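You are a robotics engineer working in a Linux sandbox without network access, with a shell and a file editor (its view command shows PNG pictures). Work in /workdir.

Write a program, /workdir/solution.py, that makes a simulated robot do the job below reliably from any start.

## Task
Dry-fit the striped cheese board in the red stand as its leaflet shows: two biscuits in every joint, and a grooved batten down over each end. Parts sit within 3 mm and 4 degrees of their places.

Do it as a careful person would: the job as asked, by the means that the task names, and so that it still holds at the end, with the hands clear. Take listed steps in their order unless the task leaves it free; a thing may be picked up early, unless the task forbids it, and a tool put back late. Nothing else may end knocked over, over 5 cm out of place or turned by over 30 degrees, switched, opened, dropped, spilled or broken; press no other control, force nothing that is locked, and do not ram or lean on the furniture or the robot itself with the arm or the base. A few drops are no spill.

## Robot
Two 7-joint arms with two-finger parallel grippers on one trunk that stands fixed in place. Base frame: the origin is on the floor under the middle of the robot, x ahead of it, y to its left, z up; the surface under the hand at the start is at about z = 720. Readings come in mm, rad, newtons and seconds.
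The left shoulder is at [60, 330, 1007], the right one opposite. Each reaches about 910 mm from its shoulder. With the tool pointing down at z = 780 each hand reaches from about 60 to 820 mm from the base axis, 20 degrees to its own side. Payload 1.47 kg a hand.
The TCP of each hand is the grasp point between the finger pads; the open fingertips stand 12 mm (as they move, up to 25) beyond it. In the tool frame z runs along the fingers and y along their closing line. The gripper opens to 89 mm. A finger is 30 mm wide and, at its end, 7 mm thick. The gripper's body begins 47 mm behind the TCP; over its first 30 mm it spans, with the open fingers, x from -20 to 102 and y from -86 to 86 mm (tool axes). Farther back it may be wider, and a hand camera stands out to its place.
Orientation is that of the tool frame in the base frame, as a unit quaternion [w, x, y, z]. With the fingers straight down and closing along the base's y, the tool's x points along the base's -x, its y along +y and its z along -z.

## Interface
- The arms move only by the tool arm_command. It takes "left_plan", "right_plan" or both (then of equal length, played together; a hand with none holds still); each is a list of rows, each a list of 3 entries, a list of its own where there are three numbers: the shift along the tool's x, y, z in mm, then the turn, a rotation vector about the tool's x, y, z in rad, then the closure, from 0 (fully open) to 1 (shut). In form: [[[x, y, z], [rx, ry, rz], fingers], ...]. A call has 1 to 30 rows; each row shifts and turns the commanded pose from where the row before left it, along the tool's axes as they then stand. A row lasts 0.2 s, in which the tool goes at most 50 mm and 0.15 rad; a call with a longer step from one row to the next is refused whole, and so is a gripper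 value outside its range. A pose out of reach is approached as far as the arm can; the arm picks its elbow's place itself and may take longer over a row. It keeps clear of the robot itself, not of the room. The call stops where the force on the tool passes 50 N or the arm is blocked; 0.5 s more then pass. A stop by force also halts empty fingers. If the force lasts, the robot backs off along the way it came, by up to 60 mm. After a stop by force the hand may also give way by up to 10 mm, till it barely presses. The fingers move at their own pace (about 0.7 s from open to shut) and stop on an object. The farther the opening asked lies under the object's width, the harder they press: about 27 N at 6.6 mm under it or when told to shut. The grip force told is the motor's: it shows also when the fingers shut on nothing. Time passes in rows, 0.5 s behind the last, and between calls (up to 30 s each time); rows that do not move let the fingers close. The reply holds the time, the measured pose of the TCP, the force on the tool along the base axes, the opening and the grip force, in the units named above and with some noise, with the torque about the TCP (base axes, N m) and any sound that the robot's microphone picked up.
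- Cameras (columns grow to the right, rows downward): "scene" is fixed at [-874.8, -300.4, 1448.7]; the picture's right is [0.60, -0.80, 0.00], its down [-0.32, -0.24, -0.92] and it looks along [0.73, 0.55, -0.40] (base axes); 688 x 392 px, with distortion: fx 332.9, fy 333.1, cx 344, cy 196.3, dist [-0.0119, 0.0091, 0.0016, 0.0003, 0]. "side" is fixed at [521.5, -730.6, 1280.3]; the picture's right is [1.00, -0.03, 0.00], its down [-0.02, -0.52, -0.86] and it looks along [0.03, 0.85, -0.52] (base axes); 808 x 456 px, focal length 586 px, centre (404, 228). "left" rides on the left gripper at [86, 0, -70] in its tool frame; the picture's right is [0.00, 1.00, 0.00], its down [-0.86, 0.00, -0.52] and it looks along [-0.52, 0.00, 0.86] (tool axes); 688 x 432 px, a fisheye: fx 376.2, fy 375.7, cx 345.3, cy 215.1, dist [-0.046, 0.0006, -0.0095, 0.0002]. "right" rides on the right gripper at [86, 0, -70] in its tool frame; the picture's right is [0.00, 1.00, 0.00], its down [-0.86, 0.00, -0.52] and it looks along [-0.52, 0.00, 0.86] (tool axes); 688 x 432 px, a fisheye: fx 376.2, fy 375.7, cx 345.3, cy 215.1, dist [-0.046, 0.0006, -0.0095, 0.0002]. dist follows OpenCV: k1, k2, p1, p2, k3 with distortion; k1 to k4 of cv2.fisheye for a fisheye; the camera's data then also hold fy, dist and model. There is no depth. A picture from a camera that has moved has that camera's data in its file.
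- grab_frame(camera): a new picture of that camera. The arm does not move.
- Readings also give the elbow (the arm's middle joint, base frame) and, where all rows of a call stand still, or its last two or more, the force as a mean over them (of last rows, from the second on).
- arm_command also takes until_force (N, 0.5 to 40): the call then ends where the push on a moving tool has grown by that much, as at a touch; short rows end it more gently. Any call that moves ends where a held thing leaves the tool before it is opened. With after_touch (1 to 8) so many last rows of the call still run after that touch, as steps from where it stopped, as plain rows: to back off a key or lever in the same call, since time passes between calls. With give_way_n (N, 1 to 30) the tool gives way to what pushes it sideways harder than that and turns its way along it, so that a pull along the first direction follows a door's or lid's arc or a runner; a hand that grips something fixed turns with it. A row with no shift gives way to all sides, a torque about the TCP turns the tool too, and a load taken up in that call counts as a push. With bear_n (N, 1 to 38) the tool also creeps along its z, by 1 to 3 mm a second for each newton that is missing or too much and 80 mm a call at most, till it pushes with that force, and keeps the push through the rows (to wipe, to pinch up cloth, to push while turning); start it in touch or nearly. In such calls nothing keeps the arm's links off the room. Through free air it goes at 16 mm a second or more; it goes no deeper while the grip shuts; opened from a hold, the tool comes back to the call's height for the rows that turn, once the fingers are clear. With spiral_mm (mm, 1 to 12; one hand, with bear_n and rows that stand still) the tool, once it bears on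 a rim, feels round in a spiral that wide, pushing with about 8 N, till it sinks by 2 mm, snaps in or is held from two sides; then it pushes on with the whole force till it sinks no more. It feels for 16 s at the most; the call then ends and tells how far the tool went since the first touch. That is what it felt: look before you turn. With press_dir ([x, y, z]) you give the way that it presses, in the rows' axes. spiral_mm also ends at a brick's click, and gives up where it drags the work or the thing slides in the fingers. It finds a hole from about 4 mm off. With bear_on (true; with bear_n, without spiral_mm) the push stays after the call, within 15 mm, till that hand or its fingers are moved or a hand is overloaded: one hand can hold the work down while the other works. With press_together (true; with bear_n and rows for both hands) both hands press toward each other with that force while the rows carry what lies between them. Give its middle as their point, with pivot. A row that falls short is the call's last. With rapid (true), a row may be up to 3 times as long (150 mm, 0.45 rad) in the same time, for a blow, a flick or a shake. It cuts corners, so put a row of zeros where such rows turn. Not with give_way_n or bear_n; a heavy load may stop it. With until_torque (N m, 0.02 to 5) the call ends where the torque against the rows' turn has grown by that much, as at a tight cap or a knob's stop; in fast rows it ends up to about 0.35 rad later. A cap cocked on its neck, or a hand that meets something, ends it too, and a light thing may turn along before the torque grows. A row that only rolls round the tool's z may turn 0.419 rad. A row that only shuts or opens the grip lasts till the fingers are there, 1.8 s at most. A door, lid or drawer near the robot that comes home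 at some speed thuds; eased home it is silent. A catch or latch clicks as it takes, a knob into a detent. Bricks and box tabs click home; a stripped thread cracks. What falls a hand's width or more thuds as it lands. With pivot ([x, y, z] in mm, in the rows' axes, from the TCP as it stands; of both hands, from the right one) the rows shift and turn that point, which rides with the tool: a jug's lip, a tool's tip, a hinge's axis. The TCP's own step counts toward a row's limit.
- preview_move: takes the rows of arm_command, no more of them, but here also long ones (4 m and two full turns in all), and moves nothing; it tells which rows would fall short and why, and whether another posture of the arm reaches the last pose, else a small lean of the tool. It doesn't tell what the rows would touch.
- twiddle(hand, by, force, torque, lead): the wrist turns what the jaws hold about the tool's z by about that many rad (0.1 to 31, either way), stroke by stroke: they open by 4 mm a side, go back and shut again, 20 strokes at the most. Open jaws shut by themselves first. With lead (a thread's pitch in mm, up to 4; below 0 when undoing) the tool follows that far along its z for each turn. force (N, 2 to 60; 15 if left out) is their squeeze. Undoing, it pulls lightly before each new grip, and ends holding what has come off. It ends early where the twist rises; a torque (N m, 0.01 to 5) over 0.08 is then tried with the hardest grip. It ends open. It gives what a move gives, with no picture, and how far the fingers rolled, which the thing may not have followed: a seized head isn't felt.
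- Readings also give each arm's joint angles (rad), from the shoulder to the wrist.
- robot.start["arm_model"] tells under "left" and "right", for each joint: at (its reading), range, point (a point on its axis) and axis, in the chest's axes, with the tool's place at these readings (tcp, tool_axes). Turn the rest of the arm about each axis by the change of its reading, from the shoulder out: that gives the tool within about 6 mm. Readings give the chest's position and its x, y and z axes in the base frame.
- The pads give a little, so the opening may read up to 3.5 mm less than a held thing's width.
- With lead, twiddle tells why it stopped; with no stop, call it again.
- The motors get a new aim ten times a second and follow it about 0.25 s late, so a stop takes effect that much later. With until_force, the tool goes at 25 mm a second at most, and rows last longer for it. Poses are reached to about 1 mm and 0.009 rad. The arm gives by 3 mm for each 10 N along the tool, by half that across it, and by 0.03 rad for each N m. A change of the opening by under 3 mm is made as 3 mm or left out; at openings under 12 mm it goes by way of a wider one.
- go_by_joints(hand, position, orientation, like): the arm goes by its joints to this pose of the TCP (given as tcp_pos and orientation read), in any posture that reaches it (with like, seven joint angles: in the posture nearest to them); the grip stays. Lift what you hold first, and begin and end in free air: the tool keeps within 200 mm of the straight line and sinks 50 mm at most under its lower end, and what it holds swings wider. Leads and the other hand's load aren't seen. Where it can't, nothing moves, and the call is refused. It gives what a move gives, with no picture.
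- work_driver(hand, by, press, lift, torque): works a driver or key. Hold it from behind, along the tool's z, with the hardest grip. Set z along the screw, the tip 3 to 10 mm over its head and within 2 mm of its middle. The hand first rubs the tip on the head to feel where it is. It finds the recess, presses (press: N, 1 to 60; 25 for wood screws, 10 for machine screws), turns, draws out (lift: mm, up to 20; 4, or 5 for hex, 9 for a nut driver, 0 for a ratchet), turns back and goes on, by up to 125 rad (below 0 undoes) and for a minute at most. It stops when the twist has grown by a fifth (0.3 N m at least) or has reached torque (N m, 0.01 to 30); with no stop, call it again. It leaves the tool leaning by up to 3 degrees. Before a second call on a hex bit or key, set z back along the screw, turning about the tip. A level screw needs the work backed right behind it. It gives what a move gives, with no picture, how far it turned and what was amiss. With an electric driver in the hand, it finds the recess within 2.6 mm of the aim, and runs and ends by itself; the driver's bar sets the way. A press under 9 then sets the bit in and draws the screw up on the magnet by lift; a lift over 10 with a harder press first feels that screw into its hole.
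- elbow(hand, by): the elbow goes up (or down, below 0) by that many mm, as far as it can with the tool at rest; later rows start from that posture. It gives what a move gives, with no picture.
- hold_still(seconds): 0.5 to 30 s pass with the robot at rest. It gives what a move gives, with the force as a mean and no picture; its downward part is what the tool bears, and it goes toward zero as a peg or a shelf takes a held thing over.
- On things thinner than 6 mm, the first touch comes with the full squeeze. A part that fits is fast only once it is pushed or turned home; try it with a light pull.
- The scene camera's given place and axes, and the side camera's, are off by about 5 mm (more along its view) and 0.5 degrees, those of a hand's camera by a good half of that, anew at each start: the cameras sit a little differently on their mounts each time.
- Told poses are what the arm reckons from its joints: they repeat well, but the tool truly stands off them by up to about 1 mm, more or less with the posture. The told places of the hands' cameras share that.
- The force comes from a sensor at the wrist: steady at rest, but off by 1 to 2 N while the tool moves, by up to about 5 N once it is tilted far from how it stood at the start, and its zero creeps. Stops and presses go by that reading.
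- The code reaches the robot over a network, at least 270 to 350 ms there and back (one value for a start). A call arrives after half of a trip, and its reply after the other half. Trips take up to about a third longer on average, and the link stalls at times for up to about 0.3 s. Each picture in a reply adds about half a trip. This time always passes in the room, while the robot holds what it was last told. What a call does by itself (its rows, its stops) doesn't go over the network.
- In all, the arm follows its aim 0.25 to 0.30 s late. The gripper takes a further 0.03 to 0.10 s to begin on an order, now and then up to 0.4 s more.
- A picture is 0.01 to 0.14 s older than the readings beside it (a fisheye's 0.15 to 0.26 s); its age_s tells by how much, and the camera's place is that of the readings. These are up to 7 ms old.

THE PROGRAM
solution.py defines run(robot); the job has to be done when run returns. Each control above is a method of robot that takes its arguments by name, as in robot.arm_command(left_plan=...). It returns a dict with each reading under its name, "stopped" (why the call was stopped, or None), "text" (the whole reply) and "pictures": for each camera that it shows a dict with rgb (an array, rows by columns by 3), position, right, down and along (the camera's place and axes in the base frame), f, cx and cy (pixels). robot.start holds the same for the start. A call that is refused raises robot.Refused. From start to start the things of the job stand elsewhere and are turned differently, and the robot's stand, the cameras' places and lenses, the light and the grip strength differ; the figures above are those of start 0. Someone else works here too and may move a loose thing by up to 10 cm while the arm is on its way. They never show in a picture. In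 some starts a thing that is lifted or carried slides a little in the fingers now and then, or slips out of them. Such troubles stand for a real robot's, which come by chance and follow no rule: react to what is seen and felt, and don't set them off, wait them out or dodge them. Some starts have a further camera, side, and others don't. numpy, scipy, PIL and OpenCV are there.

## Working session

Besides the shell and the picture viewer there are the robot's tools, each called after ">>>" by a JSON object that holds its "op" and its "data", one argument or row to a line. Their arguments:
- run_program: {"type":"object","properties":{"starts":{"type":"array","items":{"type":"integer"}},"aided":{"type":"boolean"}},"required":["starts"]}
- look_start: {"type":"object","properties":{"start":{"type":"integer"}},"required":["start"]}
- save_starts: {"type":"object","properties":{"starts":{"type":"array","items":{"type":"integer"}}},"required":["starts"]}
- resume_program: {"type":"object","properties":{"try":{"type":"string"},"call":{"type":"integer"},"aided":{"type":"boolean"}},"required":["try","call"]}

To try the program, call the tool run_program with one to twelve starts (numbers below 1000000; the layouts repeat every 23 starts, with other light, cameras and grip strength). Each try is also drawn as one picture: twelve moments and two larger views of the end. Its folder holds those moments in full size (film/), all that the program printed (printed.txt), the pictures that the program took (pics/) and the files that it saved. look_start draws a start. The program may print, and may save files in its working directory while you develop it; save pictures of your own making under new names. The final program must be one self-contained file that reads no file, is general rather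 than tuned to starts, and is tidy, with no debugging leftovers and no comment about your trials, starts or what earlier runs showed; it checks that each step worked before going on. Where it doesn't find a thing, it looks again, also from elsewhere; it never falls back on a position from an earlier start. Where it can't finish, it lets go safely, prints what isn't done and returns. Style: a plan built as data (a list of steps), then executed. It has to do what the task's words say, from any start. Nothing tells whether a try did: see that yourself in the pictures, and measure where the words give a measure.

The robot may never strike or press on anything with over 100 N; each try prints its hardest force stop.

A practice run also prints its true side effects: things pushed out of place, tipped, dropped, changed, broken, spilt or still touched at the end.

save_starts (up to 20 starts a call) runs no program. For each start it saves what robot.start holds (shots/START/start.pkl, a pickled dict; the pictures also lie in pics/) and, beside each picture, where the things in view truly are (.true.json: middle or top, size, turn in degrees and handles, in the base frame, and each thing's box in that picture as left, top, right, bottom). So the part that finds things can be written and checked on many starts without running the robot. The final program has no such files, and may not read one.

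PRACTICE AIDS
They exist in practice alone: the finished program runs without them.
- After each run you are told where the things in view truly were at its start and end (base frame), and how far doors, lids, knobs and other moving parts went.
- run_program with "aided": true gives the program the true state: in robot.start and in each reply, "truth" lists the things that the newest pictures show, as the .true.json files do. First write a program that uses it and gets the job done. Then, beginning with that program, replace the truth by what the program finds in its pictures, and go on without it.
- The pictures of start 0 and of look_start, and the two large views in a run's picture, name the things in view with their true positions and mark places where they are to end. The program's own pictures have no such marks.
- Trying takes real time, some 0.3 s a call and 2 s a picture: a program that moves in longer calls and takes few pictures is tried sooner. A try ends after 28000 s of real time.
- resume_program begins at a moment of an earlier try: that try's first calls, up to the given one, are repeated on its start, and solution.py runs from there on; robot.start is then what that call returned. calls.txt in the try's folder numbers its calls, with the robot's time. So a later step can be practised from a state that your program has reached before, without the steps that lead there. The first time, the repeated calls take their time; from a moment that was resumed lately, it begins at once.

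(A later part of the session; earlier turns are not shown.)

>>> {"op": "run_program", "data": {
  "starts": [33,41,42,49,12,16,22,24,25,27,29,30]
}}

```text
start 33: the program ran to its end; ended at 698 s after 374 calls; force stops 0; side effects: none; picture: runs/016_start33/film.png
truly, at the start (base frame, mm): 
truly, at the end (base frame, mm): tongued walnut stave middle [725.0, 1.0, 745.0], turned 90.0 degrees; tongued maple stave middle [725.0, 1.0, 779.0], turned 90.0 degrees; tongued cherry stave middle [725.0, 2.0, 813.0], turned 90.0 degrees; tongued maple stave middle [726.0, 2.0, 847.0], turned 89.0 degrees; tongued walnut stave middle [726.0, 2.0, 881.0], turned -91.0 degrees; grooved oak batten middle [725.0, -102.0, 813.0], turned -90.0 degrees; grooved oak batten middle [803.0, -111.0, 729.0], turned -47.0 degrees; brown mailer left inner wall middle [625.0, -604.0, 721.0], turned to 0.0 degrees (shut 90.0, open 0.0); brown mailer left wall top middle [625.0, -630.0, 721.0], turned to -0.0 degrees (shut 90.0, open 0.0); brown mailer left outer wall middle [625.0, -657.0, 721.0], turned to -0.0 degrees (shut 90.0, open 0.0); brown mailer left front ear middle [551.0, -663.0, 721.0], turned to -0.0 degrees (shut 90.0, open 0.0); brown mailer left back ear middle [699.0, -663.0, 721.0], turned to 0.0 degrees (shut 90.0, open 0.0); brown mailer left lid wing middle [776.0, -676.0, 721.0], turned to 0.0 degrees (shut 90.0, open 0.0); brown mailer front wall middle [550.0, -770.0, 721.0], turned to 0.0 degrees (shut 90.0, open 0.0); brown mailer middle [625.0, -770.0, 721.0], turned -90.0 degrees; mailer leaflet middle [982.0, -460.0, 853.0], turned -90.0 degrees
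truly, parts that move: brown mailer left inner wall turns from 90 (shut) to 0 (open) degrees: 0 at the start, 0 to 0 on the way, 0 at the end; brown mailer left wall top turns from 90 (shut) to 0 (open) degrees: -0 at the start, -0 to -0 on the way, -0 at the end; brown mailer left outer wall turns from 90 (shut) to 0 (open) degrees: -0 at the start, -0 to -0 on the way, -0 at the end; brown mailer left front ear turns from 90 (shut) to 0 (open) degrees: -0 at the start, -0 to -0 on the way, -0 at the end; brown mailer left back ear turns from 90 (shut) to 0 (open) degrees: 0 at the start, 0 to 0 on the way, 0 at the end; brown mailer left lid wing turns from 90 (shut) to 0 (open) degrees: 0 at the start, 0 to 0 on the way, 0 at the end; brown mailer front wall turns from 90 (shut) to 0 (open) degrees: 0 at the start, 0 to 0 on the way, 0 at the end
fit stave 4, the maple stave: the maple stave is not where it was seen
fit left batten: the batten has left the right hand
fit left batten: no batten is to be seen
fit left batten: no batten is to be seen
fit left batten: no batten is to be seen
fit left batten: no batten is to be seen
Not done: fit left batten; see that the first batten has stayed in its place; take the hands away
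calls 374 t 698.2

start 41: the program ran to its end; ended at 601 s after 311 calls; force stops 0; side effects: none; picture: runs/016_start41/film.png
truly, at the start (base frame, mm): 
truly, at the end (base frame, mm): tongued walnut stave middle [725.0, -1.0, 745.0], turned -90.0 degrees; tongued maple stave middle [725.0, -1.0, 779.0], turned -90.0 degrees; tongued cherry stave middle [725.0, -1.0, 813.0], turned -90.0 degrees; tongued maple stave middle [725.0, -1.0, 847.0], turned 91.0 degrees; tongued walnut stave middle [725.0, -1.0, 881.0], turned -89.0 degrees; grooved oak batten middle [725.0, -105.0, 813.0], turned -90.0 degrees; grooved oak batten middle [724.0, 102.0, 813.0], turned 90.0 degrees; brown mailer left inner wall middle [625.0, -604.0, 721.0], turned to 0.0 degrees (shut 90.0, open 0.0); brown mailer left wall top middle [625.0, -630.0, 721.0], turned to -0.0 degrees (shut 90.0, open 0.0); brown mailer left outer wall middle [625.0, -657.0, 721.0], turned to -0.0 degrees (shut 90.0, open 0.0); brown mailer left front ear middle [551.0, -663.0, 721.0], turned to -0.0 degrees (shut 90.0, open 0.0); brown mailer left back ear middle [699.0, -663.0, 721.0], turned to 0.0 degrees (shut 90.0, open 0.0); brown mailer left lid wing middle [776.0, -676.0, 721.0], turned to 0.0 degrees (shut 90.0, open 0.0); brown mailer front wall middle [550.0, -770.0, 721.0], turned to 0.0 degrees (shut 90.0, open 0.0); brown mailer middle [625.0, -770.0, 721.0], turned -90.0 degrees; mailer leaflet middle [982.0, -460.0, 853.0], turned -90.0 degrees
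truly, parts that move: brown mailer left inner wall turns from 90 (shut) to 0 (open) degrees: 0 at the start, 0 to 0 on the way, 0 at the end; brown mailer left wall top turns from 90 (shut) to 0 (open) degrees: -0 at the start, -0 to -0 on the way, -0 at the end; brown mailer left outer wall turns from 90 (shut) to 0 (open) degrees: -0 at the start, -0 to -0 on the way, -0 at the end; brown mailer left front ear turns from 90 (shut) to 0 (open) degrees: -0 at the start, -0 to -0 on the way, -0 at the end; brown mailer left back ear turns from 90 (shut) to 0 (open) degrees: 0 at the start, 0 to 0 on the way, 0 at the end; brown mailer left lid wing turns from 90 (shut) to 0 (open) degrees: 0 at the start, 0 to 0 on the way, 0 at the end; brown mailer front wall turns from 90 (shut) to 0 (open) degrees: 0 at the start, 0 to 0 on the way, 0 at the end
The board is dry-fitted.
calls 311 t 600.8

start 42: the program ran to its end; ended at 681 s after 347 calls; force stops 0; side effects: none; picture: runs/016_start42/film.png
truly, at the start (base frame, mm): 
truly, at the end (base frame, mm): tongued walnut stave middle [775.0, 1.0, 745.0], turned -90.0 degrees; tongued maple stave middle [775.0, 0.0, 847.0], turned -90.0 degrees; tongued cherry stave middle [775.0, 1.0, 813.0], turned 90.0 degrees; tongued maple stave middle [775.0, 0.0, 779.0], turned 90.0 degrees; tongued walnut stave middle [775.0, 0.0, 881.0], turned -90.0 degrees; grooved oak batten middle [775.0, -103.0, 813.0], turned -90.0 degrees; grooved oak batten middle [775.0, 104.0, 813.0], turned 90.0 degrees; brown mailer left inner wall middle [675.0, -604.0, 721.0], turned to 0.0 degrees (shut 90.0, open 0.0); brown mailer left wall top middle [675.0, -630.0, 721.0], turned to -0.0 degrees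 (shut 90.0, open 0.0); brown mailer left front ear middle [601.0, -663.0, 721.0], turned to -0.0 degrees (shut 90.0, open 0.0); brown mailer left outer wall middle [675.0, -657.0, 721.0], turned to -0.0 degrees (shut 90.0, open 0.0); brown mailer left back ear middle [749.0, -663.0, 721.0], turned to 0.0 degrees (shut 90.0, open 0.0); brown mailer front wall middle [600.0, -770.0, 721.0], turned to 0.0 degrees (shut 90.0, open 0.0); brown mailer left lid wing middle [826.0, -676.0, 721.0], turned to 0.0 degrees (shut 90.0, open 0.0); brown mailer middle [675.0, -770.0, 721.0], turned -90.0 degrees
truly, parts that move: brown mailer left inner wall turns from 90 (shut) to 0 (open) degrees: 0 at the start, 0 to 0 on the way, 0 at the end; brown mailer left wall top turns from 90 (shut) to 0 (open) degrees: -0 at the start, -0 to -0 on the way, -0 at the end; brown mailer left front ear turns from 90 (shut) to 0 (open) degrees: -0 at the start, -0 to -0 on the way, -0 at the end; brown mailer left outer wall turns from 90 (shut) to 0 (open) degrees: -0 at the start, -0 to -0 on the way, -0 at the end; brown mailer left back ear turns from 90 (shut) to 0 (open) degrees: 0 at the start, 0 to 0 on the way, 0 at the end; brown mailer front wall turns from 90 (shut) to 0 (open) degrees: 0 at the start, 0 to 0 on the way, 0 at the end; brown mailer left lid wing turns from 90 (shut) to 0 (open) degrees: 0 at the start, 0 to 0 on the way, 0 at the end
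fit right biscuit of joint 1: the right hand has no clear way
The board is dry-fitted.
calls 347 t 680.5

start 49: the program ran to its end; ended at 642 s after 337 calls; force stops 0; side effects: none; picture: runs/016_start49/film.png
truly, at the start (base frame, mm): 
truly, at the end (base frame, mm): tongued walnut stave middle [725.0, -99.0, 745.0], turned -90.0 degrees; tongued maple stave middle [725.0, -100.0, 779.0], turned 90.0 degrees; tongued cherry stave middle [725.0, -100.0, 813.0], turned -90.0 degrees; tongued maple stave middle [725.0, -100.0, 847.0], turned 90.0 degrees; tongued walnut stave middle [724.0, -101.0, 881.0], turned -90.0 degrees; grooved oak batten middle [725.0, -203.0, 813.0], turned -90.0 degrees; grooved oak batten middle [725.0, 4.0, 813.0], turned 90.0 degrees; brown mailer left inner wall middle [625.0, -704.0, 721.0], turned to 0.0 degrees (shut 90.0, open 0.0); brown mailer left wall top middle [625.0, -730.0, 721.0], turned to -0.0 degrees (shut 90.0, open 0.0); brown mailer left outer wall middle [625.0, -757.0, 721.0], turned to -0.0 degrees (shut 90.0, open 0.0); brown mailer left front ear middle [551.0, -763.0, 721.0], turned to -0.0 degrees (shut 90.0, open 0.0); brown mailer left back ear middle [699.0, -763.0, 721.0], turned to 0.0 degrees (shut 90.0, open 0.0)
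truly, parts that move: brown mailer left inner wall turns from 90 (shut) to 0 (open) degrees: 0 at the start, 0 to 0 on the way, 0 at the end; brown mailer left wall top turns from 90 (shut) to 0 (open) degrees: -0 at the start, -0 to -0 on the way, -0 at the end; brown mailer left outer wall turns from 90 (shut) to 0 (open) degrees: -0 at the start, -0 to -0 on the way, -0 at the end; brown mailer left front ear turns from 90 (shut) to 0 (open) degrees: -0 at the start, -0 to -0 on the way, -0 at the end; brown mailer left back ear turns from 90 (shut) to 0 (open) degrees: 0 at the start, 0 to 0 on the way, 0 at the end
The board is dry-fitted.
calls 336 t 641.9

start 12: the program ran to its end; ended at 675 s after 356 calls; force stops 0; side effects: none; picture: runs/016_start12/film.png
truly, at the start (base frame, mm): tongued walnut stave middle [610.0, 97.0, 737.0], turned 78.0 degrees; tongued maple stave middle [690.0, 356.0, 737.0], turned -5.0 degrees; tongued cherry stave middle [759.0, 156.0, 737.0], turned -171.0 degrees; tongued maple stave middle [722.0, 249.0, 737.0], turned -10.0 degrees; tongued walnut stave middle [695.0, 301.0, 737.0], turned -1.0 degrees; oval beech biscuit middle [549.0, -196.0, 737.0], turned -90.0 degrees; oval beech biscuit middle [593.0, -196.0, 737.0], turned -90.0 degrees; oval beech biscuit middle [637.0, -196.0, 737.0], turned -90.0 degrees; oval beech biscuit middle [681.0, -196.0, 737.0], turned -90.0 degrees; oval beech biscuit middle [549.0, -284.0, 737.0], turned -90.0 degrees; oval beech biscuit middle [593.0, -284.0, 737.0], turned -90.0 degrees; oval beech biscuit middle [637.0, -284.0, 737.0], turned -90.0 degrees; oval beech biscuit middle [681.0, -284.0, 737.0], turned -90.0 degrees; grooved oak batten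 middle [730.0, -310.0, 811.0], turned -90.0 degrees; grooved oak batten middle [800.0, -310.0, 811.0], turned -90.0 degrees
truly, at the end (base frame, mm): tongued walnut stave middle [725.0, 0.0, 745.0], turned 90.0 degrees; tongued maple stave middle [725.0, 0.0, 847.0], turned -90.0 degrees; tongued cherry stave middle [725.0, 0.0, 813.0], turned 90.0 degrees; tongued maple stave middle [725.0, 0.0, 779.0], turned -90.0 degrees; tongued walnut stave middle [725.0, 0.0, 881.0], turned -90.0 degrees; oval beech biscuit middle [725.0, -48.0, 863.0], turned -90.0 degrees; oval beech biscuit middle [725.0, -47.0, 795.0], turned -90.0 degrees; oval beech biscuit middle [725.0, -48.0, 761.0], turned 90.0 degrees; oval beech biscuit middle [725.0, 48.0, 863.0], turned -90.0 degrees; oval beech biscuit middle [725.0, 48.0, 829.0], turned -90.0 degrees; grooved oak batten middle [725.0, -103.0, 813.0], turned -90.0 degrees; grooved oak batten middle [725.0, 104.0, 813.0], turned 90.0 degrees; brown mailer left inner wall middle [625.0, -604.0, 721.0], turned to 0.0 degrees (shut 90.0, open 0.0); brown mailer left wall top middle [625.0, -630.0, 721.0], turned to -0.0 degrees (shut 90.0, open 0.0); brown mailer left outer wall middle [625.0, -657.0, 721.0], turned to -0.0 degrees (shut 90.0, open 0.0); brown mailer left front ear middle [551.0, -663.0, 721.0], turned to -0.0 degrees (shut 90.0, open 0.0)
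truly, parts that move: brown mailer left inner wall turns from 90 (shut) to 0 (open) degrees: 0 at the start, 0 to 0 on the way, 0 at the end; brown mailer left wall top turns from 90 (shut) to 0 (open) degrees: -0 at the start, -0 to -0 on the way, -0 at the end; brown mailer left outer wall turns from 90 (shut) to 0 (open) degrees: -0 at the start, -0 to -0 on the way, -0 at the end; brown mailer left front ear turns from 90 (shut) to 0 (open) degrees: -0 at the start, -0 to -0 on the way, -0 at the end; brown mailer left back ear turns from 90 (shut) to 0 (open) degrees: 0 at the start, 0 to 0 on the way, 0 at the end
fit left batten: the batten has left the left hand
fit left batten: the left hand met something on its way down to the batten
The board is dry-fitted.
calls 356 t 674.4

start 16: the program ran to its end; ended at 591 s after 317 calls; force stops 0; side effects: none; picture: runs/016_start16/film.png
truly, at the start (base frame, mm): tongued walnut stave middle [652.0, 370.0, 737.0], turned 2.0 degrees; tongued maple stave middle [795.0, 466.0, 737.0], turned 10.0 degrees; tongued cherry stave middle [663.0, 219.0, 737.0], turned -117.0 degrees; tongued maple stave middle [558.0, 215.0, 737.0], turned -101.0 degrees; tongued walnut stave middle [685.0, 407.0, 737.0], turned 0.0 degrees; oval beech biscuit middle [549.0, -96.0, 737.0], turned -90.0 degrees; oval beech biscuit middle [593.0, -96.0, 737.0], turned -90.0 degrees; oval beech biscuit middle [637.0, -96.0, 737.0], turned -90.0 degrees; oval beech biscuit middle [681.0, -96.0, 737.0], turned -90.0 degrees; oval beech biscuit middle [549.0, -184.0, 737.0], turned -90.0 degrees; oval beech biscuit middle [593.0, -184.0, 737.0], turned -90.0 degrees; oval beech biscuit middle [637.0, -184.0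, 737.0], turned -90.0 degrees; oval beech biscuit middle [681.0, -184.0, 737.0], turned -90.0 degrees; grooved oak batten middle [730.0, -210.0, 811.0], turned -90.0 degrees; grooved oak batten middle [800.0, -210.0, 811.0], turned -90.0 degrees
truly, at the end (base frame, mm): tongued walnut stave middle [725.0, 100.0, 745.0], turned -90.0 degrees; tongued maple stave middle [725.0, 100.0, 779.0], turned -90.0 degrees; tongued cherry stave middle [725.0, 99.0, 813.0], turned 90.0 degrees; tongued maple stave middle [725.0, 99.0, 847.0], turned -90.0 degrees; tongued walnut stave middle [725.0, 99.0, 881.0], turned -90.0 degrees; grooved oak batten middle [725.0, -4.0, 813.0], turned -90.0 degrees; grooved oak batten middle [725.0, 203.0, 813.0], turned 91.0 degrees; brown mailer left inner wall middle [625.0, -504.0, 721.0], turned to 0.0 degrees (shut 90.0, open 0.0); brown mailer left wall top middle [625.0, -530.0, 721.0], turned to -0.0 degrees (shut 90.0, open 0.0); brown mailer left front ear middle [551.0, -563.0, 721.0], turned to -0.0 degrees (shut 90.0, open 0.0); brown mailer left outer wall middle [625.0, -557.0, 721.0], turned to -0.0 degrees (shut 90.0, open 0.0); brown mailer left back ear middle [699.0, -563.0, 721.0], turned to 0.0 degrees (shut 90.0, open 0.0); brown mailer front wall middle [550.0, -670.0, 721.0], turned to 0.0 degrees (shut 90.0, open 0.0); brown mailer middle [625.0, -670.0, 721.0], turned -90.0 degrees; brown mailer left lid wing middle [776.0, -576.0, 721.0], turned to 0.0 degrees (shut 90.0, open 0.0); brown mailer back wall middle [701.0, -670.0, 721.0], turned to -0.0 degrees (shut 90.0, open 0.0)
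truly, parts that move: brown mailer left inner wall turns from 90 (shut) to 0 (open) degrees: 0 at the start, 0 to 0 on the way, 0 at the end; brown mailer left wall top turns from 90 (shut) to 0 (open) degrees: -0 at the start, -0 to -0 on the way, -0 at the end; brown mailer left front ear turns from 90 (shut) to 0 (open) degrees: -0 at the start, -0 to -0 on the way, -0 at the end; brown mailer left outer wall turns from 90 (shut) to 0 (open) degrees: -0 at the start, -0 to -0 on the way, -0 at the end; brown mailer left back ear turns from 90 (shut) to 0 (open) degrees: 0 at the start, 0 to 0 on the way, 0 at the end; brown mailer front wall turns from 90 (shut) to 0 (open) degrees: 0 at the start, 0 to 0 on the way, 0 at the end; brown mailer left lid wing turns from 90 (shut) to 0 (open) degrees: 0 at the start, 0 to 0 on the way, 0 at the end; brown mailer back wall turns from 90 (shut) to 0 (open) degrees: -0 at the start, -0 to -0 on the way, -0 at the end
The board is dry-fitted.
calls 316 t 590.9

start 22: the program ran to its end; ended at 633 s after 340 calls; force stops 0; side effects: none; picture: runs/016_start22/film.png
truly, at the start (base frame, mm): tongued walnut stave middle [698.0, 172.0, 737.0], turned -1.0 degrees; tongued maple stave middle [754.0, 305.0, 737.0], turned 5.0 degrees; tongued cherry stave middle [803.0, -142.0, 737.0], turned 103.0 degrees; tongued maple stave middle [646.0, 118.0, 737.0], turned -172.0 degrees; tongued walnut stave middle [603.0, 231.0, 737.0], turned -14.0 degrees; oval beech biscuit middle [549.0, -246.0, 737.0], turned -90.0 degrees; oval beech biscuit middle [593.0, -246.0, 737.0], turned -90.0 degrees; oval beech biscuit middle [637.0, -246.0, 737.0], turned -90.0 degrees; oval beech biscuit middle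 [681.0, -246.0, 737.0], turned -90.0 degrees; oval beech biscuit middle [549.0, -334.0, 737.0], turned -90.0 degrees; oval beech biscuit middle [593.0, -334.0, 737.0], turned -90.0 degrees; oval beech biscuit middle [637.0, -334.0, 737.0], turned -90.0 degrees; oval beech biscuit middle [681.0, -334.0, 737.0], turned -90.0 degrees; grooved oak batten middle [730.0, -360.0, 811.0], turned -90.0 degrees; grooved oak batten middle [800.0, -360.0, 811.0], turned -90.0 degrees
truly, at the end (base frame, mm): tongued walnut stave middle [725.0, -49.0, 745.0], turned -90.0 degrees; tongued maple stave middle [725.0, -49.0, 779.0], turned -90.0 degrees; tongued cherry stave middle [725.0, -50.0, 813.0], turned 90.0 degrees; tongued maple stave middle [725.0, -50.0, 847.0], turned -90.0 degrees; tongued walnut stave middle [725.0, -50.0, 881.0], turned -90.0 degrees; oval beech biscuit middle [725.0, -97.0, 863.0], turned -90.0 degrees; oval beech biscuit middle [725.0, -97.0, 829.0], turned -90.0 degrees; oval beech biscuit middle [725.0, -96.0, 795.0], turned -90.0 degrees; oval beech biscuit middle [725.0, -97.0, 761.0], turned 90.0 degrees; grooved oak batten middle [725.0, -153.0, 813.0], turned -90.0 degrees; grooved oak batten middle [725.0, 54.0, 813.0], turned 91.0 degrees; brown mailer left inner wall middle [625.0, -654.0, 721.0], turned to 0.0 degrees (shut 90.0, open 0.0); brown mailer left wall top middle [625.0, -680.0, 721.0], turned to -0.0 degrees (shut 90.0, open 0.0); brown mailer left outer wall middle [625.0, -707.0, 721.0], turned to -0.0 degrees (shut 90.0, open 0.0); brown mailer left front ear middle [551.0, -713.0, 721.0], turned to -0.0 degrees (shut 90.0, open 0.0); brown mailer left back ear middle [699.0, -713.0, 721.0], turned to 0.0 degrees (shut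 90.0, open 0.0)
truly, parts that move: brown mailer left inner wall turns from 90 (shut) to 0 (open) degrees: 0 at the start, 0 to 0 on the way, 0 at the end; brown mailer left wall top turns from 90 (shut) to 0 (open) degrees: -0 at the start, -0 to -0 on the way, -0 at the end; brown mailer left outer wall turns from 90 (shut) to 0 (open) degrees: -0 at the start, -0 to -0 on the way, -0 at the end; brown mailer left front ear turns from 90 (shut) to 0 (open) degrees: -0 at the start, -0 to -0 on the way, -0 at the end; brown mailer left back ear turns from 90 (shut) to 0 (open) degrees: 0 at the start, 0 to 0 on the way, 0 at the end; brown mailer left lid wing turns from 90 (shut) to 0 (open) degrees: 0 at the start, 0 to 0 on the way, 0 at the end
fit stave 2, the maple stave: the maple stave has been moved
The board is dry-fitted.
calls 340 t 632.4

start 24: the program ran to its end; ended at 660 s after 358 calls; force stops 0; side effects: none; picture: runs/016_start24/film.png
truly, at the start (base frame, mm): tongued walnut stave middle [799.0, 2.0, 737.0], turned 96.0 degrees; tongued maple stave middle [618.0, 210.0, 737.0], turned 177.0 degrees; tongued cherry stave middle [594.0, -41.0, 737.0], turned -108.0 degrees; tongued maple stave middle [505.0, -53.0, 737.0], turned -95.0 degrees; tongued walnut stave middle [764.0, 288.0, 737.0], turned 12.0 degrees; oval beech biscuit middle [549.0, -246.0, 737.0], turned -90.0 degrees; oval beech biscuit middle [593.0, -246.0, 737.0], turned -90.0 degrees; oval beech biscuit middle [637.0, -246.0, 737.0], turned -90.0 degrees; oval beech biscuit middle [681.0, -246.0, 737.0], turned -90.0 degrees; oval beech biscuit middle [549.0, -334.0, 737.0], turned -90.0 degrees; oval beech biscuit middle [593.0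, -334.0, 737.0], turned -90.0 degrees; oval beech biscuit middle [637.0, -334.0, 737.0], turned -90.0 degrees; oval beech biscuit middle [681.0, -334.0, 737.0], turned -90.0 degrees; grooved oak batten middle [730.0, -360.0, 811.0], turned -90.0 degrees; grooved oak batten middle [800.0, -360.0, 811.0], turned -90.0 degrees
truly, at the end (base frame, mm): tongued walnut stave middle [725.0, -51.0, 745.0], turned 90.0 degrees; tongued maple stave middle [725.0, -51.0, 779.0], turned 90.0 degrees; tongued cherry stave middle [725.0, -51.0, 813.0], turned -90.0 degrees; tongued maple stave middle [725.0, -51.0, 847.0], turned -90.0 degrees; tongued walnut stave middle [725.0, -51.0, 881.0], turned -90.0 degrees; grooved oak batten middle [725.0, -154.0, 813.0], turned -90.0 degrees; grooved oak batten middle [725.0, 53.0, 813.0], turned 90.0 degrees; brown mailer left inner wall middle [625.0, -654.0, 721.0], turned to 0.0 degrees (shut 90.0, open 0.0); brown mailer left wall top middle [625.0, -680.0, 721.0], turned to -0.0 degrees (shut 90.0, open 0.0); brown mailer left outer wall middle [625.0, -707.0, 721.0], turned to -0.0 degrees (shut 90.0, open 0.0); brown mailer left front ear middle [551.0, -713.0, 721.0], turned to -0.0 degrees (shut 90.0, open 0.0); brown mailer left back ear middle [699.0, -713.0, 721.0], turned to 0.0 degrees (shut 90.0, open 0.0)
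truly, parts that move: brown mailer left inner wall turns from 90 (shut) to 0 (open) degrees: 0 at the start, 0 to 0 on the way, 0 at the end; brown mailer left wall top turns from 90 (shut) to 0 (open) degrees: -0 at the start, -0 to -0 on the way, -0 at the end; brown mailer left outer wall turns from 90 (shut) to 0 (open) degrees: -0 at the start, -0 to -0 on the way, -0 at the end; brown mailer left front ear turns from 90 (shut) to 0 (open) degrees: -0 at the start, -0 to -0 on the way, -0 at the end; brown mailer left back ear turns from 90 (shut) to 0 (open) degrees: 0 at the start, 0 to 0 on the way, 0 at the end
fit stave 2, the maple stave: the maple stave has been moved
fit stave 4, the maple stave: the maple stave has left the right hand
The board is dry-fitted.
calls 357 t 659.7

start 25: the program ran to its end; ended at 620 s after 330 calls; force stops 0; side effects: none; picture: runs/016_start25/film.png
truly, at the start (base frame, mm): tongued walnut stave middle [573.0, 128.0, 737.0], turned -39.0 degrees; tongued maple stave middle [609.0, 459.0, 737.0], turned 2.0 degrees; tongued cherry stave middle [609.0, 309.0, 737.0], turned -176.0 degrees; tongued maple stave middle [811.0, 144.0, 737.0], turned -62.0 degrees; tongued walnut stave middle [698.0, 386.0, 737.0], turned 19.0 degrees; oval beech biscuit middle [549.0, -96.0, 737.0], turned -90.0 degrees; oval beech biscuit middle [593.0, -96.0, 737.0], turned -90.0 degrees; oval beech biscuit middle [637.0, -96.0, 737.0], turned -90.0 degrees; oval beech biscuit middle [681.0, -96.0, 737.0], turned -90.0 degrees; oval beech biscuit middle [549.0, -184.0, 737.0], turned -90.0 degrees; oval beech biscuit middle [593.0, -184.0, 737.0], turned -90.0 degrees; oval beech biscuit middle [637.0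, -184.0, 737.0], turned -90.0 degrees; oval beech biscuit middle [681.0, -184.0, 737.0], turned -90.0 degrees; grooved oak batten middle [730.0, -210.0, 811.0], turned -90.0 degrees; grooved oak batten middle [800.0, -210.0, 811.0], turned -90.0 degrees; brown mailer left inner wall middle [625.0, -504.0, 721.0], turned to 0.0 degrees (shut 90.0, open 0.0)
truly, at the end (base frame, mm): tongued walnut stave middle [725.0, 99.0, 745.0], turned -90.0 degrees; tongued maple stave middle [725.0, 99.0, 847.0], turned -91.0 degrees; tongued cherry stave middle [725.0, 99.0, 813.0], turned 90.0 degrees; tongued maple stave middle [725.0, 99.0, 779.0], turned -90.0 degrees; tongued walnut stave middle [725.0, 99.0, 881.0], turned -91.0 degrees; oval beech biscuit middle [725.0, 51.0, 863.0], turned -91.0 degrees; oval beech biscuit middle [725.0, 51.0, 829.0], turned -90.0 degrees; oval beech biscuit middle [725.0, 51.0, 795.0], turned -90.0 degrees; oval beech biscuit middle [725.0, 52.0, 761.0], turned -90.0 degrees; oval beech biscuit middle [725.0, 148.0, 829.0], turned -91.0 degrees; oval beech biscuit middle [725.0, 147.0, 795.0], turned -90.0 degrees; oval beech biscuit middle [725.0, 148.0, 761.0], turned -90.0 degrees; grooved oak batten middle [725.0, -4.0, 813.0], turned -90.0 degrees; grooved oak batten middle [726.0, 204.0, 813.0], turned 89.0 degrees; brown mailer left inner wall middle [625.0, -504.0, 721.0], turned to 0.0 degrees (shut 90.0, open 0.0); brown mailer left wall top middle [625.0, -530.0, 721.0], turned to -0.0 degrees (shut 90.0, open 0.0)
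truly, parts that move: brown mailer left inner wall turns from 90 (shut) to 0 (open) degrees: 0 at the start, 0 to 0 on the way, 0 at the end; brown mailer left wall top turns from 90 (shut) to 0 (open) degrees: -0 at the start, -0 to -0 on the way, -0 at the end
fit stave 4, the maple stave: the left hand met something on its way down to the maple stave
The board is dry-fitted.
calls 330 t 619.4

start 27: the program ran to its end; ended at 711 s after 391 calls; force stops 0; side effects: none; picture: runs/016_start27/film.png
truly, at the start (base frame, mm): tongued walnut stave middle [576.0, 293.0, 737.0], turned 123.0 degrees; tongued maple stave middle [741.0, 461.0, 737.0], turned 11.0 degrees; tongued cherry stave middle [770.0, 293.0, 737.0], turned -24.0 degrees; tongued maple stave middle [572.0, 70.0, 737.0], turned -64.0 degrees; tongued walnut stave middle [685.0, 407.0, 737.0], turned 0.0 degrees; oval beech biscuit middle [549.0, -96.0, 737.0], turned -90.0 degrees; oval beech biscuit middle [593.0, -96.0, 737.0], turned -90.0 degrees; oval beech biscuit middle [637.0, -96.0, 737.0], turned -90.0 degrees; oval beech biscuit middle [681.0, -96.0, 737.0], turned -90.0 degrees; oval beech biscuit middle [549.0, -184.0, 737.0], turned -90.0 degrees; oval beech biscuit middle [593.0, -184.0, 737.0], turned -90.0 degrees; oval beech biscuit middle [637.0, -184.0, 737.0], turned -90.0 degrees; oval beech biscuit middle [681.0, -184.0, 737.0], turned -90.0 degrees; grooved oak batten middle [730.0, -210.0, 811.0], turned -90.0 degrees; grooved oak batten middle [800.0, -210.0, 811.0], turned -90.0 degrees
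truly, at the end (base frame, mm): tongued walnut stave middle [725.0, 101.0, 745.0], turned 90.0 degrees; tongued maple stave middle [725.0, 101.0, 779.0], turned -90.0 degrees; tongued cherry stave middle [725.0, 101.0, 813.0], turned -90.0 degrees; tongued maple stave middle [725.0, 101.0, 847.0], turned -90.0 degrees; tongued walnut stave middle [725.0, 101.0, 881.0], turned -90.0 degrees; oval beech biscuit middle [725.0, 53.0, 863.0], turned -90.0 degrees; oval beech biscuit middle [725.0, 54.0, 829.0], turned -90.0 degrees; oval beech biscuit middle [725.0, 53.0, 795.0], turned -90.0 degrees; oval beech biscuit middle [725.0, 149.0, 863.0], turned -90.0 degrees; oval beech biscuit middle [725.0, 149.0, 829.0], turned -90.0 degrees; oval beech biscuit middle [725.0, 149.0, 795.0], turned -90.0 degrees; oval beech biscuit middle [725.0, 148.0, 761.0], turned -90.0 degrees; grooved oak batten middle [725.0, -2.0, 813.0], turned -90.0 degrees; grooved oak batten middle [725.0, 204.0, 813.0], turned 90.0 degrees; brown mailer left inner wall middle [625.0, -504.0, 721.0], turned to 0.0 degrees (shut 90.0, open 0.0); brown mailer left wall top middle [625.0, -530.0, 721.0], turned to -0.0 degrees (shut 90.0, open 0.0)
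truly, parts that move: brown mailer left inner wall turns from 90 (shut) to 0 (open) degrees: 0 at the start, 0 to 0 on the way, 0 at the end; brown mailer left wall top turns from 90 (shut) to 0 (open) degrees: -0 at the start, -0 to -0 on the way, -0 at the end
fit stave 5, the plain walnut stave: the left hand met something on its way down to the plain walnut stave
The board is dry-fitted.
calls 391 t 710.9

start 29: the program ran to its end; ended at 1067 s after 553 calls; force stops 0; side effects: none; picture: runs/016_start29/film.png
truly, at the start (base frame, mm): tongued walnut stave middle [706.0, 269.0, 737.0], turned -3.0 degrees; tongued maple stave middle [603.0, 357.0, 737.0], turned -3.0 degrees; tongued cherry stave middle [807.0, 41.0, 737.0], turned 102.0 degrees; tongued maple stave middle [632.0, 137.0, 737.0], turned 71.0 degrees; tongued walnut stave middle [685.0, 313.0, 737.0], turned 3.0 degrees; oval beech biscuit middle [549.0, -196.0, 737.0], turned -90.0 degrees; oval beech biscuit middle [593.0, -196.0, 737.0], turned -90.0 degrees; oval beech biscuit middle [637.0, -196.0, 737.0], turned -90.0 degrees; oval beech biscuit middle [681.0, -196.0, 737.0], turned -90.0 degrees; oval beech biscuit middle [549.0, -284.0, 737.0], turned -90.0 degrees; oval beech biscuit middle [593.0, -284.0, 737.0], turned -90.0 degrees; oval beech biscuit middle [637.0, -284.0, 737.0], turned -90.0 degrees; oval beech biscuit middle [681.0, -284.0, 737.0], turned -90.0 degrees; grooved oak batten middle [730.0, -310.0, 811.0], turned -90.0 degrees; grooved oak batten middle [800.0, -310.0, 811.0], turned -90.0 degrees; brown mailer left inner wall middle [625.0, -604.0, 721.0], turned to 0.0 degrees (shut 90.0, open 0.0)
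truly, at the end (base frame, mm): tongued walnut stave middle [725.0, -1.0, 745.0], turned -90.0 degrees; tongued maple stave middle [726.0, -1.0, 779.0], turned -90.0 degrees; tongued cherry stave middle [726.0, -2.0, 813.0], turned 90.0 degrees; tongued maple stave middle [726.0, -1.0, 847.0], turned 90.0 degrees; tongued walnut stave middle [685.0, 313.0, 737.0], turned 3.0 degrees; oval beech biscuit middle [727.0, 48.0, 863.0], turned -90.0 degrees; oval beech biscuit middle [666.0, -102.0, 722.0], turned -84.0 degrees; grooved oak batten middle [730.0, -310.0, 811.0], turned -90.0 degrees; grooved oak batten middle [800.0, -310.0, 811.0], turned -90.0 degrees; brown mailer left inner wall middle [625.0, -604.0, 721.0], turned to 0.0 degrees (shut 90.0, open 0.0); brown mailer left wall top middle [625.0, -630.0, 721.0], turned to -0.0 degrees (shut 90.0, open 0.0); brown mailer left outer wall middle [625.0, -657.0, 721.0], turned to -0.0 degrees (shut 90.0, open 0.0); brown mailer left front ear middle [551.0, -663.0, 721.0], turned to -0.0 degrees (shut 90.0, open 0.0); brown mailer left back ear middle [699.0, -663.0, 721.0], turned to 0.0 degrees (shut 90.0, open 0.0); brown mailer left lid wing middle [776.0, -676.0, 721.0], turned to 0.0 degrees (shut 90.0, open 0.0); brown mailer front wall middle [550.0, -770.0, 721.0], turned to 0.0 degrees (shut 90.0, open 0.0)
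truly, parts that move: brown mailer left inner wall turns from 90 (shut) to 0 (open) degrees: 0 at the start, 0 to 0 on the way, 0 at the end; brown mailer left wall top turns from 90 (shut) to 0 (open) degrees: -0 at the start, -0 to -0 on the way, -0 at the end; brown mailer left outer wall turns from 90 (shut) to 0 (open) degrees: -0 at the start, -0 to -0 on the way, -0 at the end; brown mailer left front ear turns from 90 (shut) to 0 (open) degrees: -0 at the start, -0 to -0 on the way, -0 at the end; brown mailer left back ear turns from 90 (shut) to 0 (open) degrees: 0 at the start, 0 to 0 on the way, 0 at the end; brown mailer left lid wing turns from 90 (shut) to 0 (open) degrees: 0 at the start, 0 to 0 on the way, 0 at the end; brown mailer front wall turns from 90 (shut) to 0 (open) degrees: 0 at the start, 0 to 0 on the way, 0 at the end
fit stave 1, the slotted walnut stave: the slotted walnut stave does not go in
fit stave 2, the maple stave: the maple stave does not go in
fit stave 2, the maple stave: the maple stave does not go in
fit right biscuit of joint 4: the biscuit has left the right hand
fit right biscuit of joint 4: no biscuit is to be seen
fit right biscuit of joint 4: no biscuit is to be seen
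fit right biscuit of joint 4: no biscuit is to be seen
fit right biscuit of joint 4: no biscuit is to be seen
Not done: fit right biscuit of joint 4; fit stave 5, the plain walnut stave; fit right batten; fit left batten; see that the first batten has stayed in its place; take the hands away
calls 553 t 1067.3

start 30: the program ran to its end; ended at 565 s after 309 calls; force stops 0; side effects: none; picture: runs/016_start30/film.png
truly, at the start (base frame, mm): tongued walnut stave middle [822.0, 215.0, 737.0], turned 90.0 degrees; tongued maple stave middle [611.0, 363.0, 737.0], turned -5.0 degrees; tongued cherry stave middle [583.0, 74.0, 737.0], turned 75.0 degrees; tongued maple stave middle [645.0, 291.0, 737.0], turned -163.0 degrees; tongued walnut stave middle [724.0, 446.0, 737.0], turned 0.0 degrees; oval beech biscuit middle [549.0, -96.0, 737.0], turned -90.0 degrees; oval beech biscuit middle [593.0, -96.0, 737.0], turned -90.0 degrees; oval beech biscuit middle [637.0, -96.0, 737.0], turned -90.0 degrees; oval beech biscuit middle [681.0, -96.0, 737.0], turned -90.0 degrees; oval beech biscuit middle [549.0, -184.0, 737.0], turned -90.0 degrees; oval beech biscuit middle [593.0, -184.0, 737.0], turned -90.0 degrees; oval beech biscuit middle [637.0, -184.0, 737.0], turned -90.0 degrees; oval beech biscuit middle [681.0, -184.0, 737.0], turned -90.0 degrees; grooved oak batten middle [730.0, -210.0, 811.0], turned -90.0 degrees; grooved oak batten middle [800.0, -210.0, 811.0], turned -90.0 degrees
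truly, at the end (base frame, mm): tongued walnut stave middle [725.0, 100.0, 745.0], turned 90.0 degrees; tongued maple stave middle [724.0, 99.0, 847.0], turned -90.0 degrees; tongued cherry stave middle [724.0, 100.0, 813.0], turned 90.0 degrees; tongued maple stave middle [725.0, 100.0, 779.0], turned 90.0 degrees; tongued walnut stave middle [724.0, 99.0, 881.0], turned -89.0 degrees; grooved oak batten middle [725.0, -4.0, 813.0], turned -90.0 degrees; grooved oak batten middle [724.0, 204.0, 813.0], turned 90.0 degrees; brown mailer left inner wall middle [625.0, -504.0, 721.0], turned to 0.0 degrees (shut 90.0, open 0.0); brown mailer left wall top middle [625.0, -530.0, 721.0], turned to -0.0 degrees (shut 90.0, open 0.0); brown mailer left front ear middle [551.0, -563.0, 721.0], turned to -0.0 degrees (shut 90.0, open 0.0); brown mailer left outer wall middle [625.0, -557.0, 721.0], turned to -0.0 degrees (shut 90.0, open 0.0); brown mailer left back ear middle [699.0, -563.0, 721.0], turned to 0.0 degrees (shut 90.0, open 0.0); brown mailer front wall middle [550.0, -670.0, 721.0], turned to 0.0 degrees (shut 90.0, open 0.0); brown mailer middle [625.0, -670.0, 721.0], turned -90.0 degrees; brown mailer left lid wing middle [776.0, -576.0, 721.0], turned to 0.0 degrees (shut 90.0, open 0.0); brown mailer back wall middle [701.0, -670.0, 721.0], turned to -0.0 degrees (shut 90.0, open 0.0)
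truly, parts that move: brown mailer left inner wall turns from 90 (shut) to 0 (open) degrees: 0 at the start, 0 to 0 on the way, 0 at the end; brown mailer left front ear turns from 90 (shut) to 0 (open) degrees: -0 at the start, -0 to -0 on the way, -0 at the end; brown mailer left wall top turns from 90 (shut) to 0 (open) degrees: -0 at the start, -0 to -0 on the way, -0 at the end; brown mailer left outer wall turns from 90 (shut) to 0 (open) degrees: -0 at the start, -0 to -0 on the way, -0 at the end; brown mailer left back ear turns from 90 (shut) to 0 (open) degrees: 0 at the start, 0 to 0 on the way, 0 at the end; brown mailer front wall turns from 90 (shut) to 0 (open) degrees: 0 at the start, 0 to 0 on the way, 0 at the end; brown mailer left lid wing turns from 90 (shut) to 0 (open) degrees: 0 at the start, 0 to 0 on the way, 0 at the end; brown mailer back wall turns from 90 (shut) to 0 (open) degrees: -0 at the start, -0 to -0 on the way, -0 at the end
The board is dry-fitted.
calls 309 t 564.4
```

```bash
cd /workdir; f(){ grep -B$3 -m$4 "MISHAP" runs/016_start$1/log.txt | grep -v "settle\|lower" | cut -c1-5,13-$2; echo; }; f 33 120 2 1; f 42 130 4 1; f 22 110 4 1;  f 24 110 4 1; f 25 150 6 1; f 27 150 6 1;  grep -B7 "met something" runs/016_start12/log.txt | cut -c1-5,13-150;  for s in 33 22 24 25 27; do grep SURVEY runs/016_start$s/log.txt | head -2 | sed "s/, ('bis.*//; s/\.0//g" | cut -c1-5,42-230; done
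```

```text
 181     travel right [548.1   0.3 848.3] az61 pi0 le38 miss 0.8 q [-0.4  0.6  0.9  2.2 -0.2 -0.  -0.5]
 182       fit stave pic 182 d[9.4 1.3 0.5] r[0. 0. 9.] q0.17 
 182    MISHAP in fit the maple stave is not where it was seen

  46 STEP right biscuit of joint 1
  48     travel right [ 723.4 -241.   870. ] az90 pi-4 le40 miss 1.8 q [ 0.3  0.9 -0.6  1.3  1.2  1.4 -2.2]
  49       fit biscuit pic 49 d[-0.2  0.3  0.6] r[0. 0. 2.] q1.00 
  49   take biscuit [ 730.3 -195.8  737.3] yaw -89.9 right tilt 4
  49    MISHAP in travel the right hand has no clear way

  88       fit stave pic 88 d[-0.3  0.1 -1.6] r[ 0. -0.  2.] q1.00 
  88   take maple stave [753.1 305.3 737. ] yaw 4.9 left tilt 0
  89     travel left [737.3 304.5 790. ] az5 pi0 le38 miss 1.3 q [-0.4  0.8  0.4  1.7 -1.6  0.2  1.4]
  90       fit stave pic 90 d[ 4.1 -3.5  0.3] r[ -0.  -0. -14.] q0.43 
  90    MISHAP in take the maple stave has been moved

  68       fit stave pic 68 d[0.2 0.6 0. ] r[-0.  0. -4.] q1.00 
  68   take maple stave [618.5 210.  737. ] yaw 176.8 left tilt 0
  69     travel left [603.1 210.5 789.5] az-3 pi0 le38 miss 1.5 q [-0.1  0.5  0.2  2.1 -2.1  0.1  2.1]
  70       fit stave pic 70 d[-0.   5.7 -0.6] r[ 0. -0. 12.] q0.62 
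  70    MISHAP in take the maple stave has been moved

 174       fit stave pic 174 d[-0.5 -1.7 -0.4] r[-0.  0.  3.] q1.00 
 174   take maple stave [609.2 459.7 737. ] yaw 1.6 left tilt 0
 175     travel left [594.4 459.4 790.3] az1 pi0 le38 miss 0.7 q [-0.5  0.5  0.2  2.4 -0.5 -0.4  0.1]
 176       fit stave pic 176 d[-0.  -0.1 -0.3] r[0. 0. 5.] q0.41 
 177    ! arm_command {'until_force': 5.0} stopped in row 5 (left hand): the force on the tool changed by as much []
 177     feel True [ 0.3  1.  19.1] f [0.4 0.7 0.4] w 30.0
 177    MISHAP in take the left hand met something on its way down to the maple stave

 229       fit stave pic 229 d[0.6 2.3 2.1] r[-0. -1.  2.] q0.97 
 229   take plain walnut stave [685.9 407.7 737. ] yaw 0.3 left tilt 0
 230     travel left [670.8 407.2 790.7] az0 pi0 le38 miss 0.8 q [-0.5  0.6  0.6  2.1  0.9 -0.3 -1.2]
 231       fit stave pic 231 d[ 0.   0.1 -1. ] r[  0.   0. -11.] q0.39 
 232    ! arm_command {'until_force': 5.0} stopped in row 5 (left hand): the force on the tool changed by as much []
 232     feel True [ 0.3 -0.3 18.5] f [0.  0.5 0.2] w 30.0
 232    MISHAP in take the left hand met something on its way down to the plain walnut stave

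 314       fit batten pic 314 d[-4.7  2.4  0.3] r[0. 0. 6.] q0.38 
 314       fit batten pic 314 d[ 3.8  5.3 -0.3] r[  0.  -0. 298.] q0.50 
 314   take batten [578.5  65.4 805. ] yaw 75.1 left tilt 0
 315     travel left [568.1  69.  927.5] az-15 pi0 le25 miss 1.5 q [-1.5 -0.3  2.   2.1  0.4  0.5 -0.1]
 316       fit batten pic 316 d[0.1 0.3 0. ] r[-0. -1. 11.] q0.54 
 317    ! arm_command {'until_force': 5.0} stopped in row 6 (left hand): the force on the tool changed by as much []
 317     feel True [ 0.5  0.5 16.1] f [-0.7  0.5  0.3] w 37.7
 317    MISHAP in take the left hand met something on its way down to the batten
  11 . ] 90 [('che', [820, 41, 737], 64), ('pla', [659, 302, 737], 5), ('slo', [681, 213, 737], 25), ('map', [574, 43, 737], 61), ('map', [678, 362, 737], 10)
 197 . ] 90 [('pla', [658, 302, 737], 6), ('map', [558, -21, 737], 62)
  11 . ] 89.8 [('che', [805, -141, 737], 102), ('pla', [603, 231, 737], 166), ('slo', [698, 172, 737], 178), ('map', [646, 119, 737], 8), ('map', [753, 305, 737], 5)
 102 ] 89.8 [('che', [805, -142, 737], 102), ('pla', [602, 231, 737], 166), ('map', [648, 120, 737], 7), ('map', [698, 316, 737], 4)
  11 . ] 90.1 [('pla', [762, 289, 737], 12), ('slo', [798, 2, 737], 96), ('map', [619, 211, 737], 177), ('map', [504, -53, 737], 85), ('che', [595, -41, 737], 72)
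  82 . ] 90.1 [('pla', [764, 289, 737], 12), ('map', [678, 220, 737], 177), ('map', [504, -53, 737], 85), ('che', [593, -41, 737], 72)
  11 . ] 89.9 [('pla', [699, 388, 737], 19), ('slo', [573, 130, 737], 141), ('map', [811, 145, 737], 118), ('che', [608, 311, 737], 4), ('map', [610, 461, 737], 1)
 189 . ] 89.9 [('pla', [698, 387, 737], 19), ('map', [693, 483, 737], 1)
  11 ] 90 [('pla', [685, 405, 737], 0), ('slo', [577, 292, 737], 123), ('map', [573, 69, 737], 116), ('che', [771, 293, 737], 156), ('map', [742, 461, 737], 11)
 244 . ] 90 [('pla', [768, 375, 737], 0), ('bat', [730, -210, 811], 94), ('bat', [800, -208, 811], 78)]
```

```bash
cd /workdir; awk '/STEP stave 1/{f=1} /STEP left biscuit of joint 1/{f=0} /STEP stave 2/{f=1} /STEP left biscuit of joint 2/{f=0} f' runs/016_start29/log.txt | grep "aim\|lower\|shut\|MISHAP\|check\|take \|fit stand" | cut -c1-5,13-90 | sed 's/  */ /g' | awk '/lower/{printf "%s ",$NF; next} {print}' | head -50; grep -B6 "has left" runs/016_start{33,12,24,29}/log.txt | grep "take\|shut\|!\|MISHAP" | cut -c6-16,26-30,38-200;  grep -h RECOVER runs/016_start{33,12,24,29}/log.txt | cut -c1-80 | awk '{k=$1; if(NR<30)print}' | head -16
```

```text
 14 take slotted walnut stave [710.4 266.2 737. ] yaw 177.1 left tilt 0
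 18 shut w 18.1 f [-0.1 0.2 0.9] err [-0.5 -0.7 0.1]
 21 fit stand pic 21 d[ 4.1 -2.9 -0. ] r[-0. 0. 1.] q0.88 
 21 aim [ 4.1 -2.9 0. ] 1
19.2 17.8 7.3 7.1 18.9  42 fit stand pic 42 d[ 3.9 -2.7 0. ] r[-1. 0. 1.] q0.75 
 42 aim [ 3.9 -2.7 0. ] 1
18.1 17.4 6.9 6.2 18.3  63 MISHAP in fit the slotted walnut stave does not go in
 81 take slotted walnut stave [540.5 173.2 737. ] yaw 89.9 left tilt 0
 85 shut w 18.1 f [0.2 0.5 0.3] err [-0.3 0. -0.1]
 88 fit stand pic 88 d[-5.1 -2.8 0. ] r[-0. 0. 1.] q1.00 
 88 aim [-5.1 -2.8 0. ] 1
12.7 11.1 13.3 1.4  108 fit stand pic 108 d[ 4.1 -0.7 -1.8] r[ 0. -0. -1.] q0.21 
 108 check [-8. -1.5 0. ]
 110 fit stand pic 110 d[-3.7 -0.5 2.2] r[-1. -1. -1.] q0.87 
 110 check [-3.6 -1.2 0. ]
 113 shut w 18.1 f [-0.3 0.1 2.8] err [0.1 0.5 0.8]
0.1  122 fit stand pic 122 d[-3.6 -1.1 3.2] r[ 0. 0. -0.] q1.00 
 122 check [ 6.8 -0.2 0. ]
 124 fit stand pic 124 d[ 6.1 -1.7 1.8] r[-0. -2. 5.] q0.80 
 124 check [-6.1 -0.7 0. ]
 127 shut w 18.1 f [0.3 0.5 3.6] err [-0.6 -0.1 0.9]
-0.0  136 fit stand pic 136 d[-2.9 -1.3 1.8] r[0. 1. 1.] q0.43 
 136 check [-3.9 -0.4 0. ]
 138 fit stand pic 138 d[-3.9 -1. 2.6] r[-1. -1. 1.] q1.00 
 138 check [-2.8 -1.2 0. ]
 177 take maple stave [633.4 137.4 737. ] yaw 71.1 left tilt 0
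 181 shut w 18.1 f [0.4 0.2 0.6] err [ 1. 0.3 -0.6]
 184 aim [-3. -1. 0.] -1
5.6 5.9 5.8 5.8 16.5  206 aim [-3.1 -0.9 0. ] 6
5.3 5.2 5.1 5.1 15.9  227 MISHAP in fit the maple stave does not go in
 246 take maple stave [605. 357. 737.] yaw 177.4 left tilt 0
 250 shut w 18.1 f [0. 0.1 0.7] err [-1.1 0.3 2.7]
 253 aim [-2. -0.7 0. ] 4
6.2 6.2 6.2 6.0 16.5  276 aim [-2.4 -0.8 0. ] 3
5.1 5.2 12.1 5.0 5.0  297 MISHAP in fit the maple stave does not go in
 315 take maple stave [652. 209.5 737. ] yaw 0.1 left tilt 0
 319 shut w 18.1 f [ 0.3 -0.2 -0.4] err [-1.3 0.3 0.7]
 322 aim [-1.5 -1.1 0. ] 1
-0.4  330 fit stand pic 330 d[-2.9 -0.6 2.3] r[-0. 0. 2.] q1.00 
 330 check [ 3.7 -0.9 0. ]
 332 fit stand pic 332 d[-2.4 -0.7 1.8] r[-0. -2. 7.] q0.95 
 332 check [ 2.6 -1.4 0. ]
 335 shut w 18.1 f [ 0.1 -0.1 0.4] err [-0.5 0.1 1.2]
-0.0  344 fit stand pic 344 d[-2.3 -0.5 1.5] r[ 0. -0. 1.] q0.87 
 344 check [-0.7 -0.9 0. ]
016_start33 287   take batten [ 799.9 -311.1  811. ] yaw 89.6 right tilt 0
016_start33 291     shut w 26.1 f [-0.1  0.7  0.2] err [0.6 0.9 0.2]
016_start33 293    ! arm_command {} stopped in row 13 (right hand): the held thing left the tool; the comm []
016_start33 293    MISHAP in play the batten has left the right hand
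016_start12 289   take batten [570.2   0.5 805. ] yaw -119.1 left tilt 0
016_start12 293     shut w 18.0 f [ 0.4  0.7 -0.4] err [ 1.  -0.3 -1.9]
016_start12 295    ! arm_command {} stopped in row 6 (left hand): the held thing left the tool; the comman []
016_start12 295    MISHAP in play the batten has left the left hand
016_start24 185   take maple stave [503.2 -52.7 737. ] yaw 85.3 right tilt 0
016_start24 189     shut w 18.1 f [ 0.7 -1.   0.9] err [ 0.3 -1.2  0.5]
016_start24 191    ! arm_command {} stopped in row 1 (right hand): the held thing left the tool; the comma []
016_start24 191    MISHAP in play the maple stave has left the right hand
016_start29 466   take biscuit [ 549.5 -284.2  737.3] yaw -90.4 right tilt 0
016_start29 470     shut w 4.1 f [-0.3  0.2  0.4] err [ 0.6  0.1 -1.2]
016_start29 472    ! arm_command {} stopped in row 10 (right hand): the held thing left the tool; the comm []
016_start29 472    MISHAP in play the biscuit has left the right hand
 182  334.0 RECOVER right [548.1   0.3 848.3] az61 pi0 le38 w 29.9
 293  540.8 RECOVER right [ 683.8 -157.4  971.4] az75 pi0 le25 w 0.0
 314  578.1 RECOVER right [ 520.3 -250.6  979.5] az0 pi0 le30 w 88.7
 333  613.9 RECOVER right [ 519.4 -250.5  980.3] az0 pi0 le30 w 88.7
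 352  650.4 RECOVER right [ 519.2 -250.3  980.1] az0 pi0 le30 w 88.7
 295  549.3 RECOVER left [577.  147.2 932.9] az-81 pi1 le33 w 0.0
 317  595.7 RECOVER left [569.   68.6 915.6] az-15 pi0 le25 w 37.7
  70  144.8 RECOVER left [603.1 210.5 789.5] az-3 pi0 le38 w 30.4
 191  347.3 RECOVER right [510.4 -68.1 804.1] az86 pi0 le38 w 0.0
  63  128.0 RECOVER left [727.4  24.  789.8] az-90 pi0 le47 w 18.1
 227  437.5 RECOVER left [724.4  17.6 819.8] az-90 pi0 le43 w 18.1
 297  574.6 RECOVER left [725.8  19.2 822.9] az-90 pi0 le44 w 18.1
 472  900.2 RECOVER right [723.9 -61.3 946.8] az90 pi0 le40 w 0.0
 493  940.3 RECOVER right [ 519.5 -250.1  979.7] az0 pi0 le30 w 88.8
 512  979.5 RECOVER right [ 519.8 -250.2  979.4] az0 pi0 le30 w 88.8
 531 1018.5 RECOVER right [ 519.8 -250.7  979.4] az0 pi0 le30 w 88.8
```

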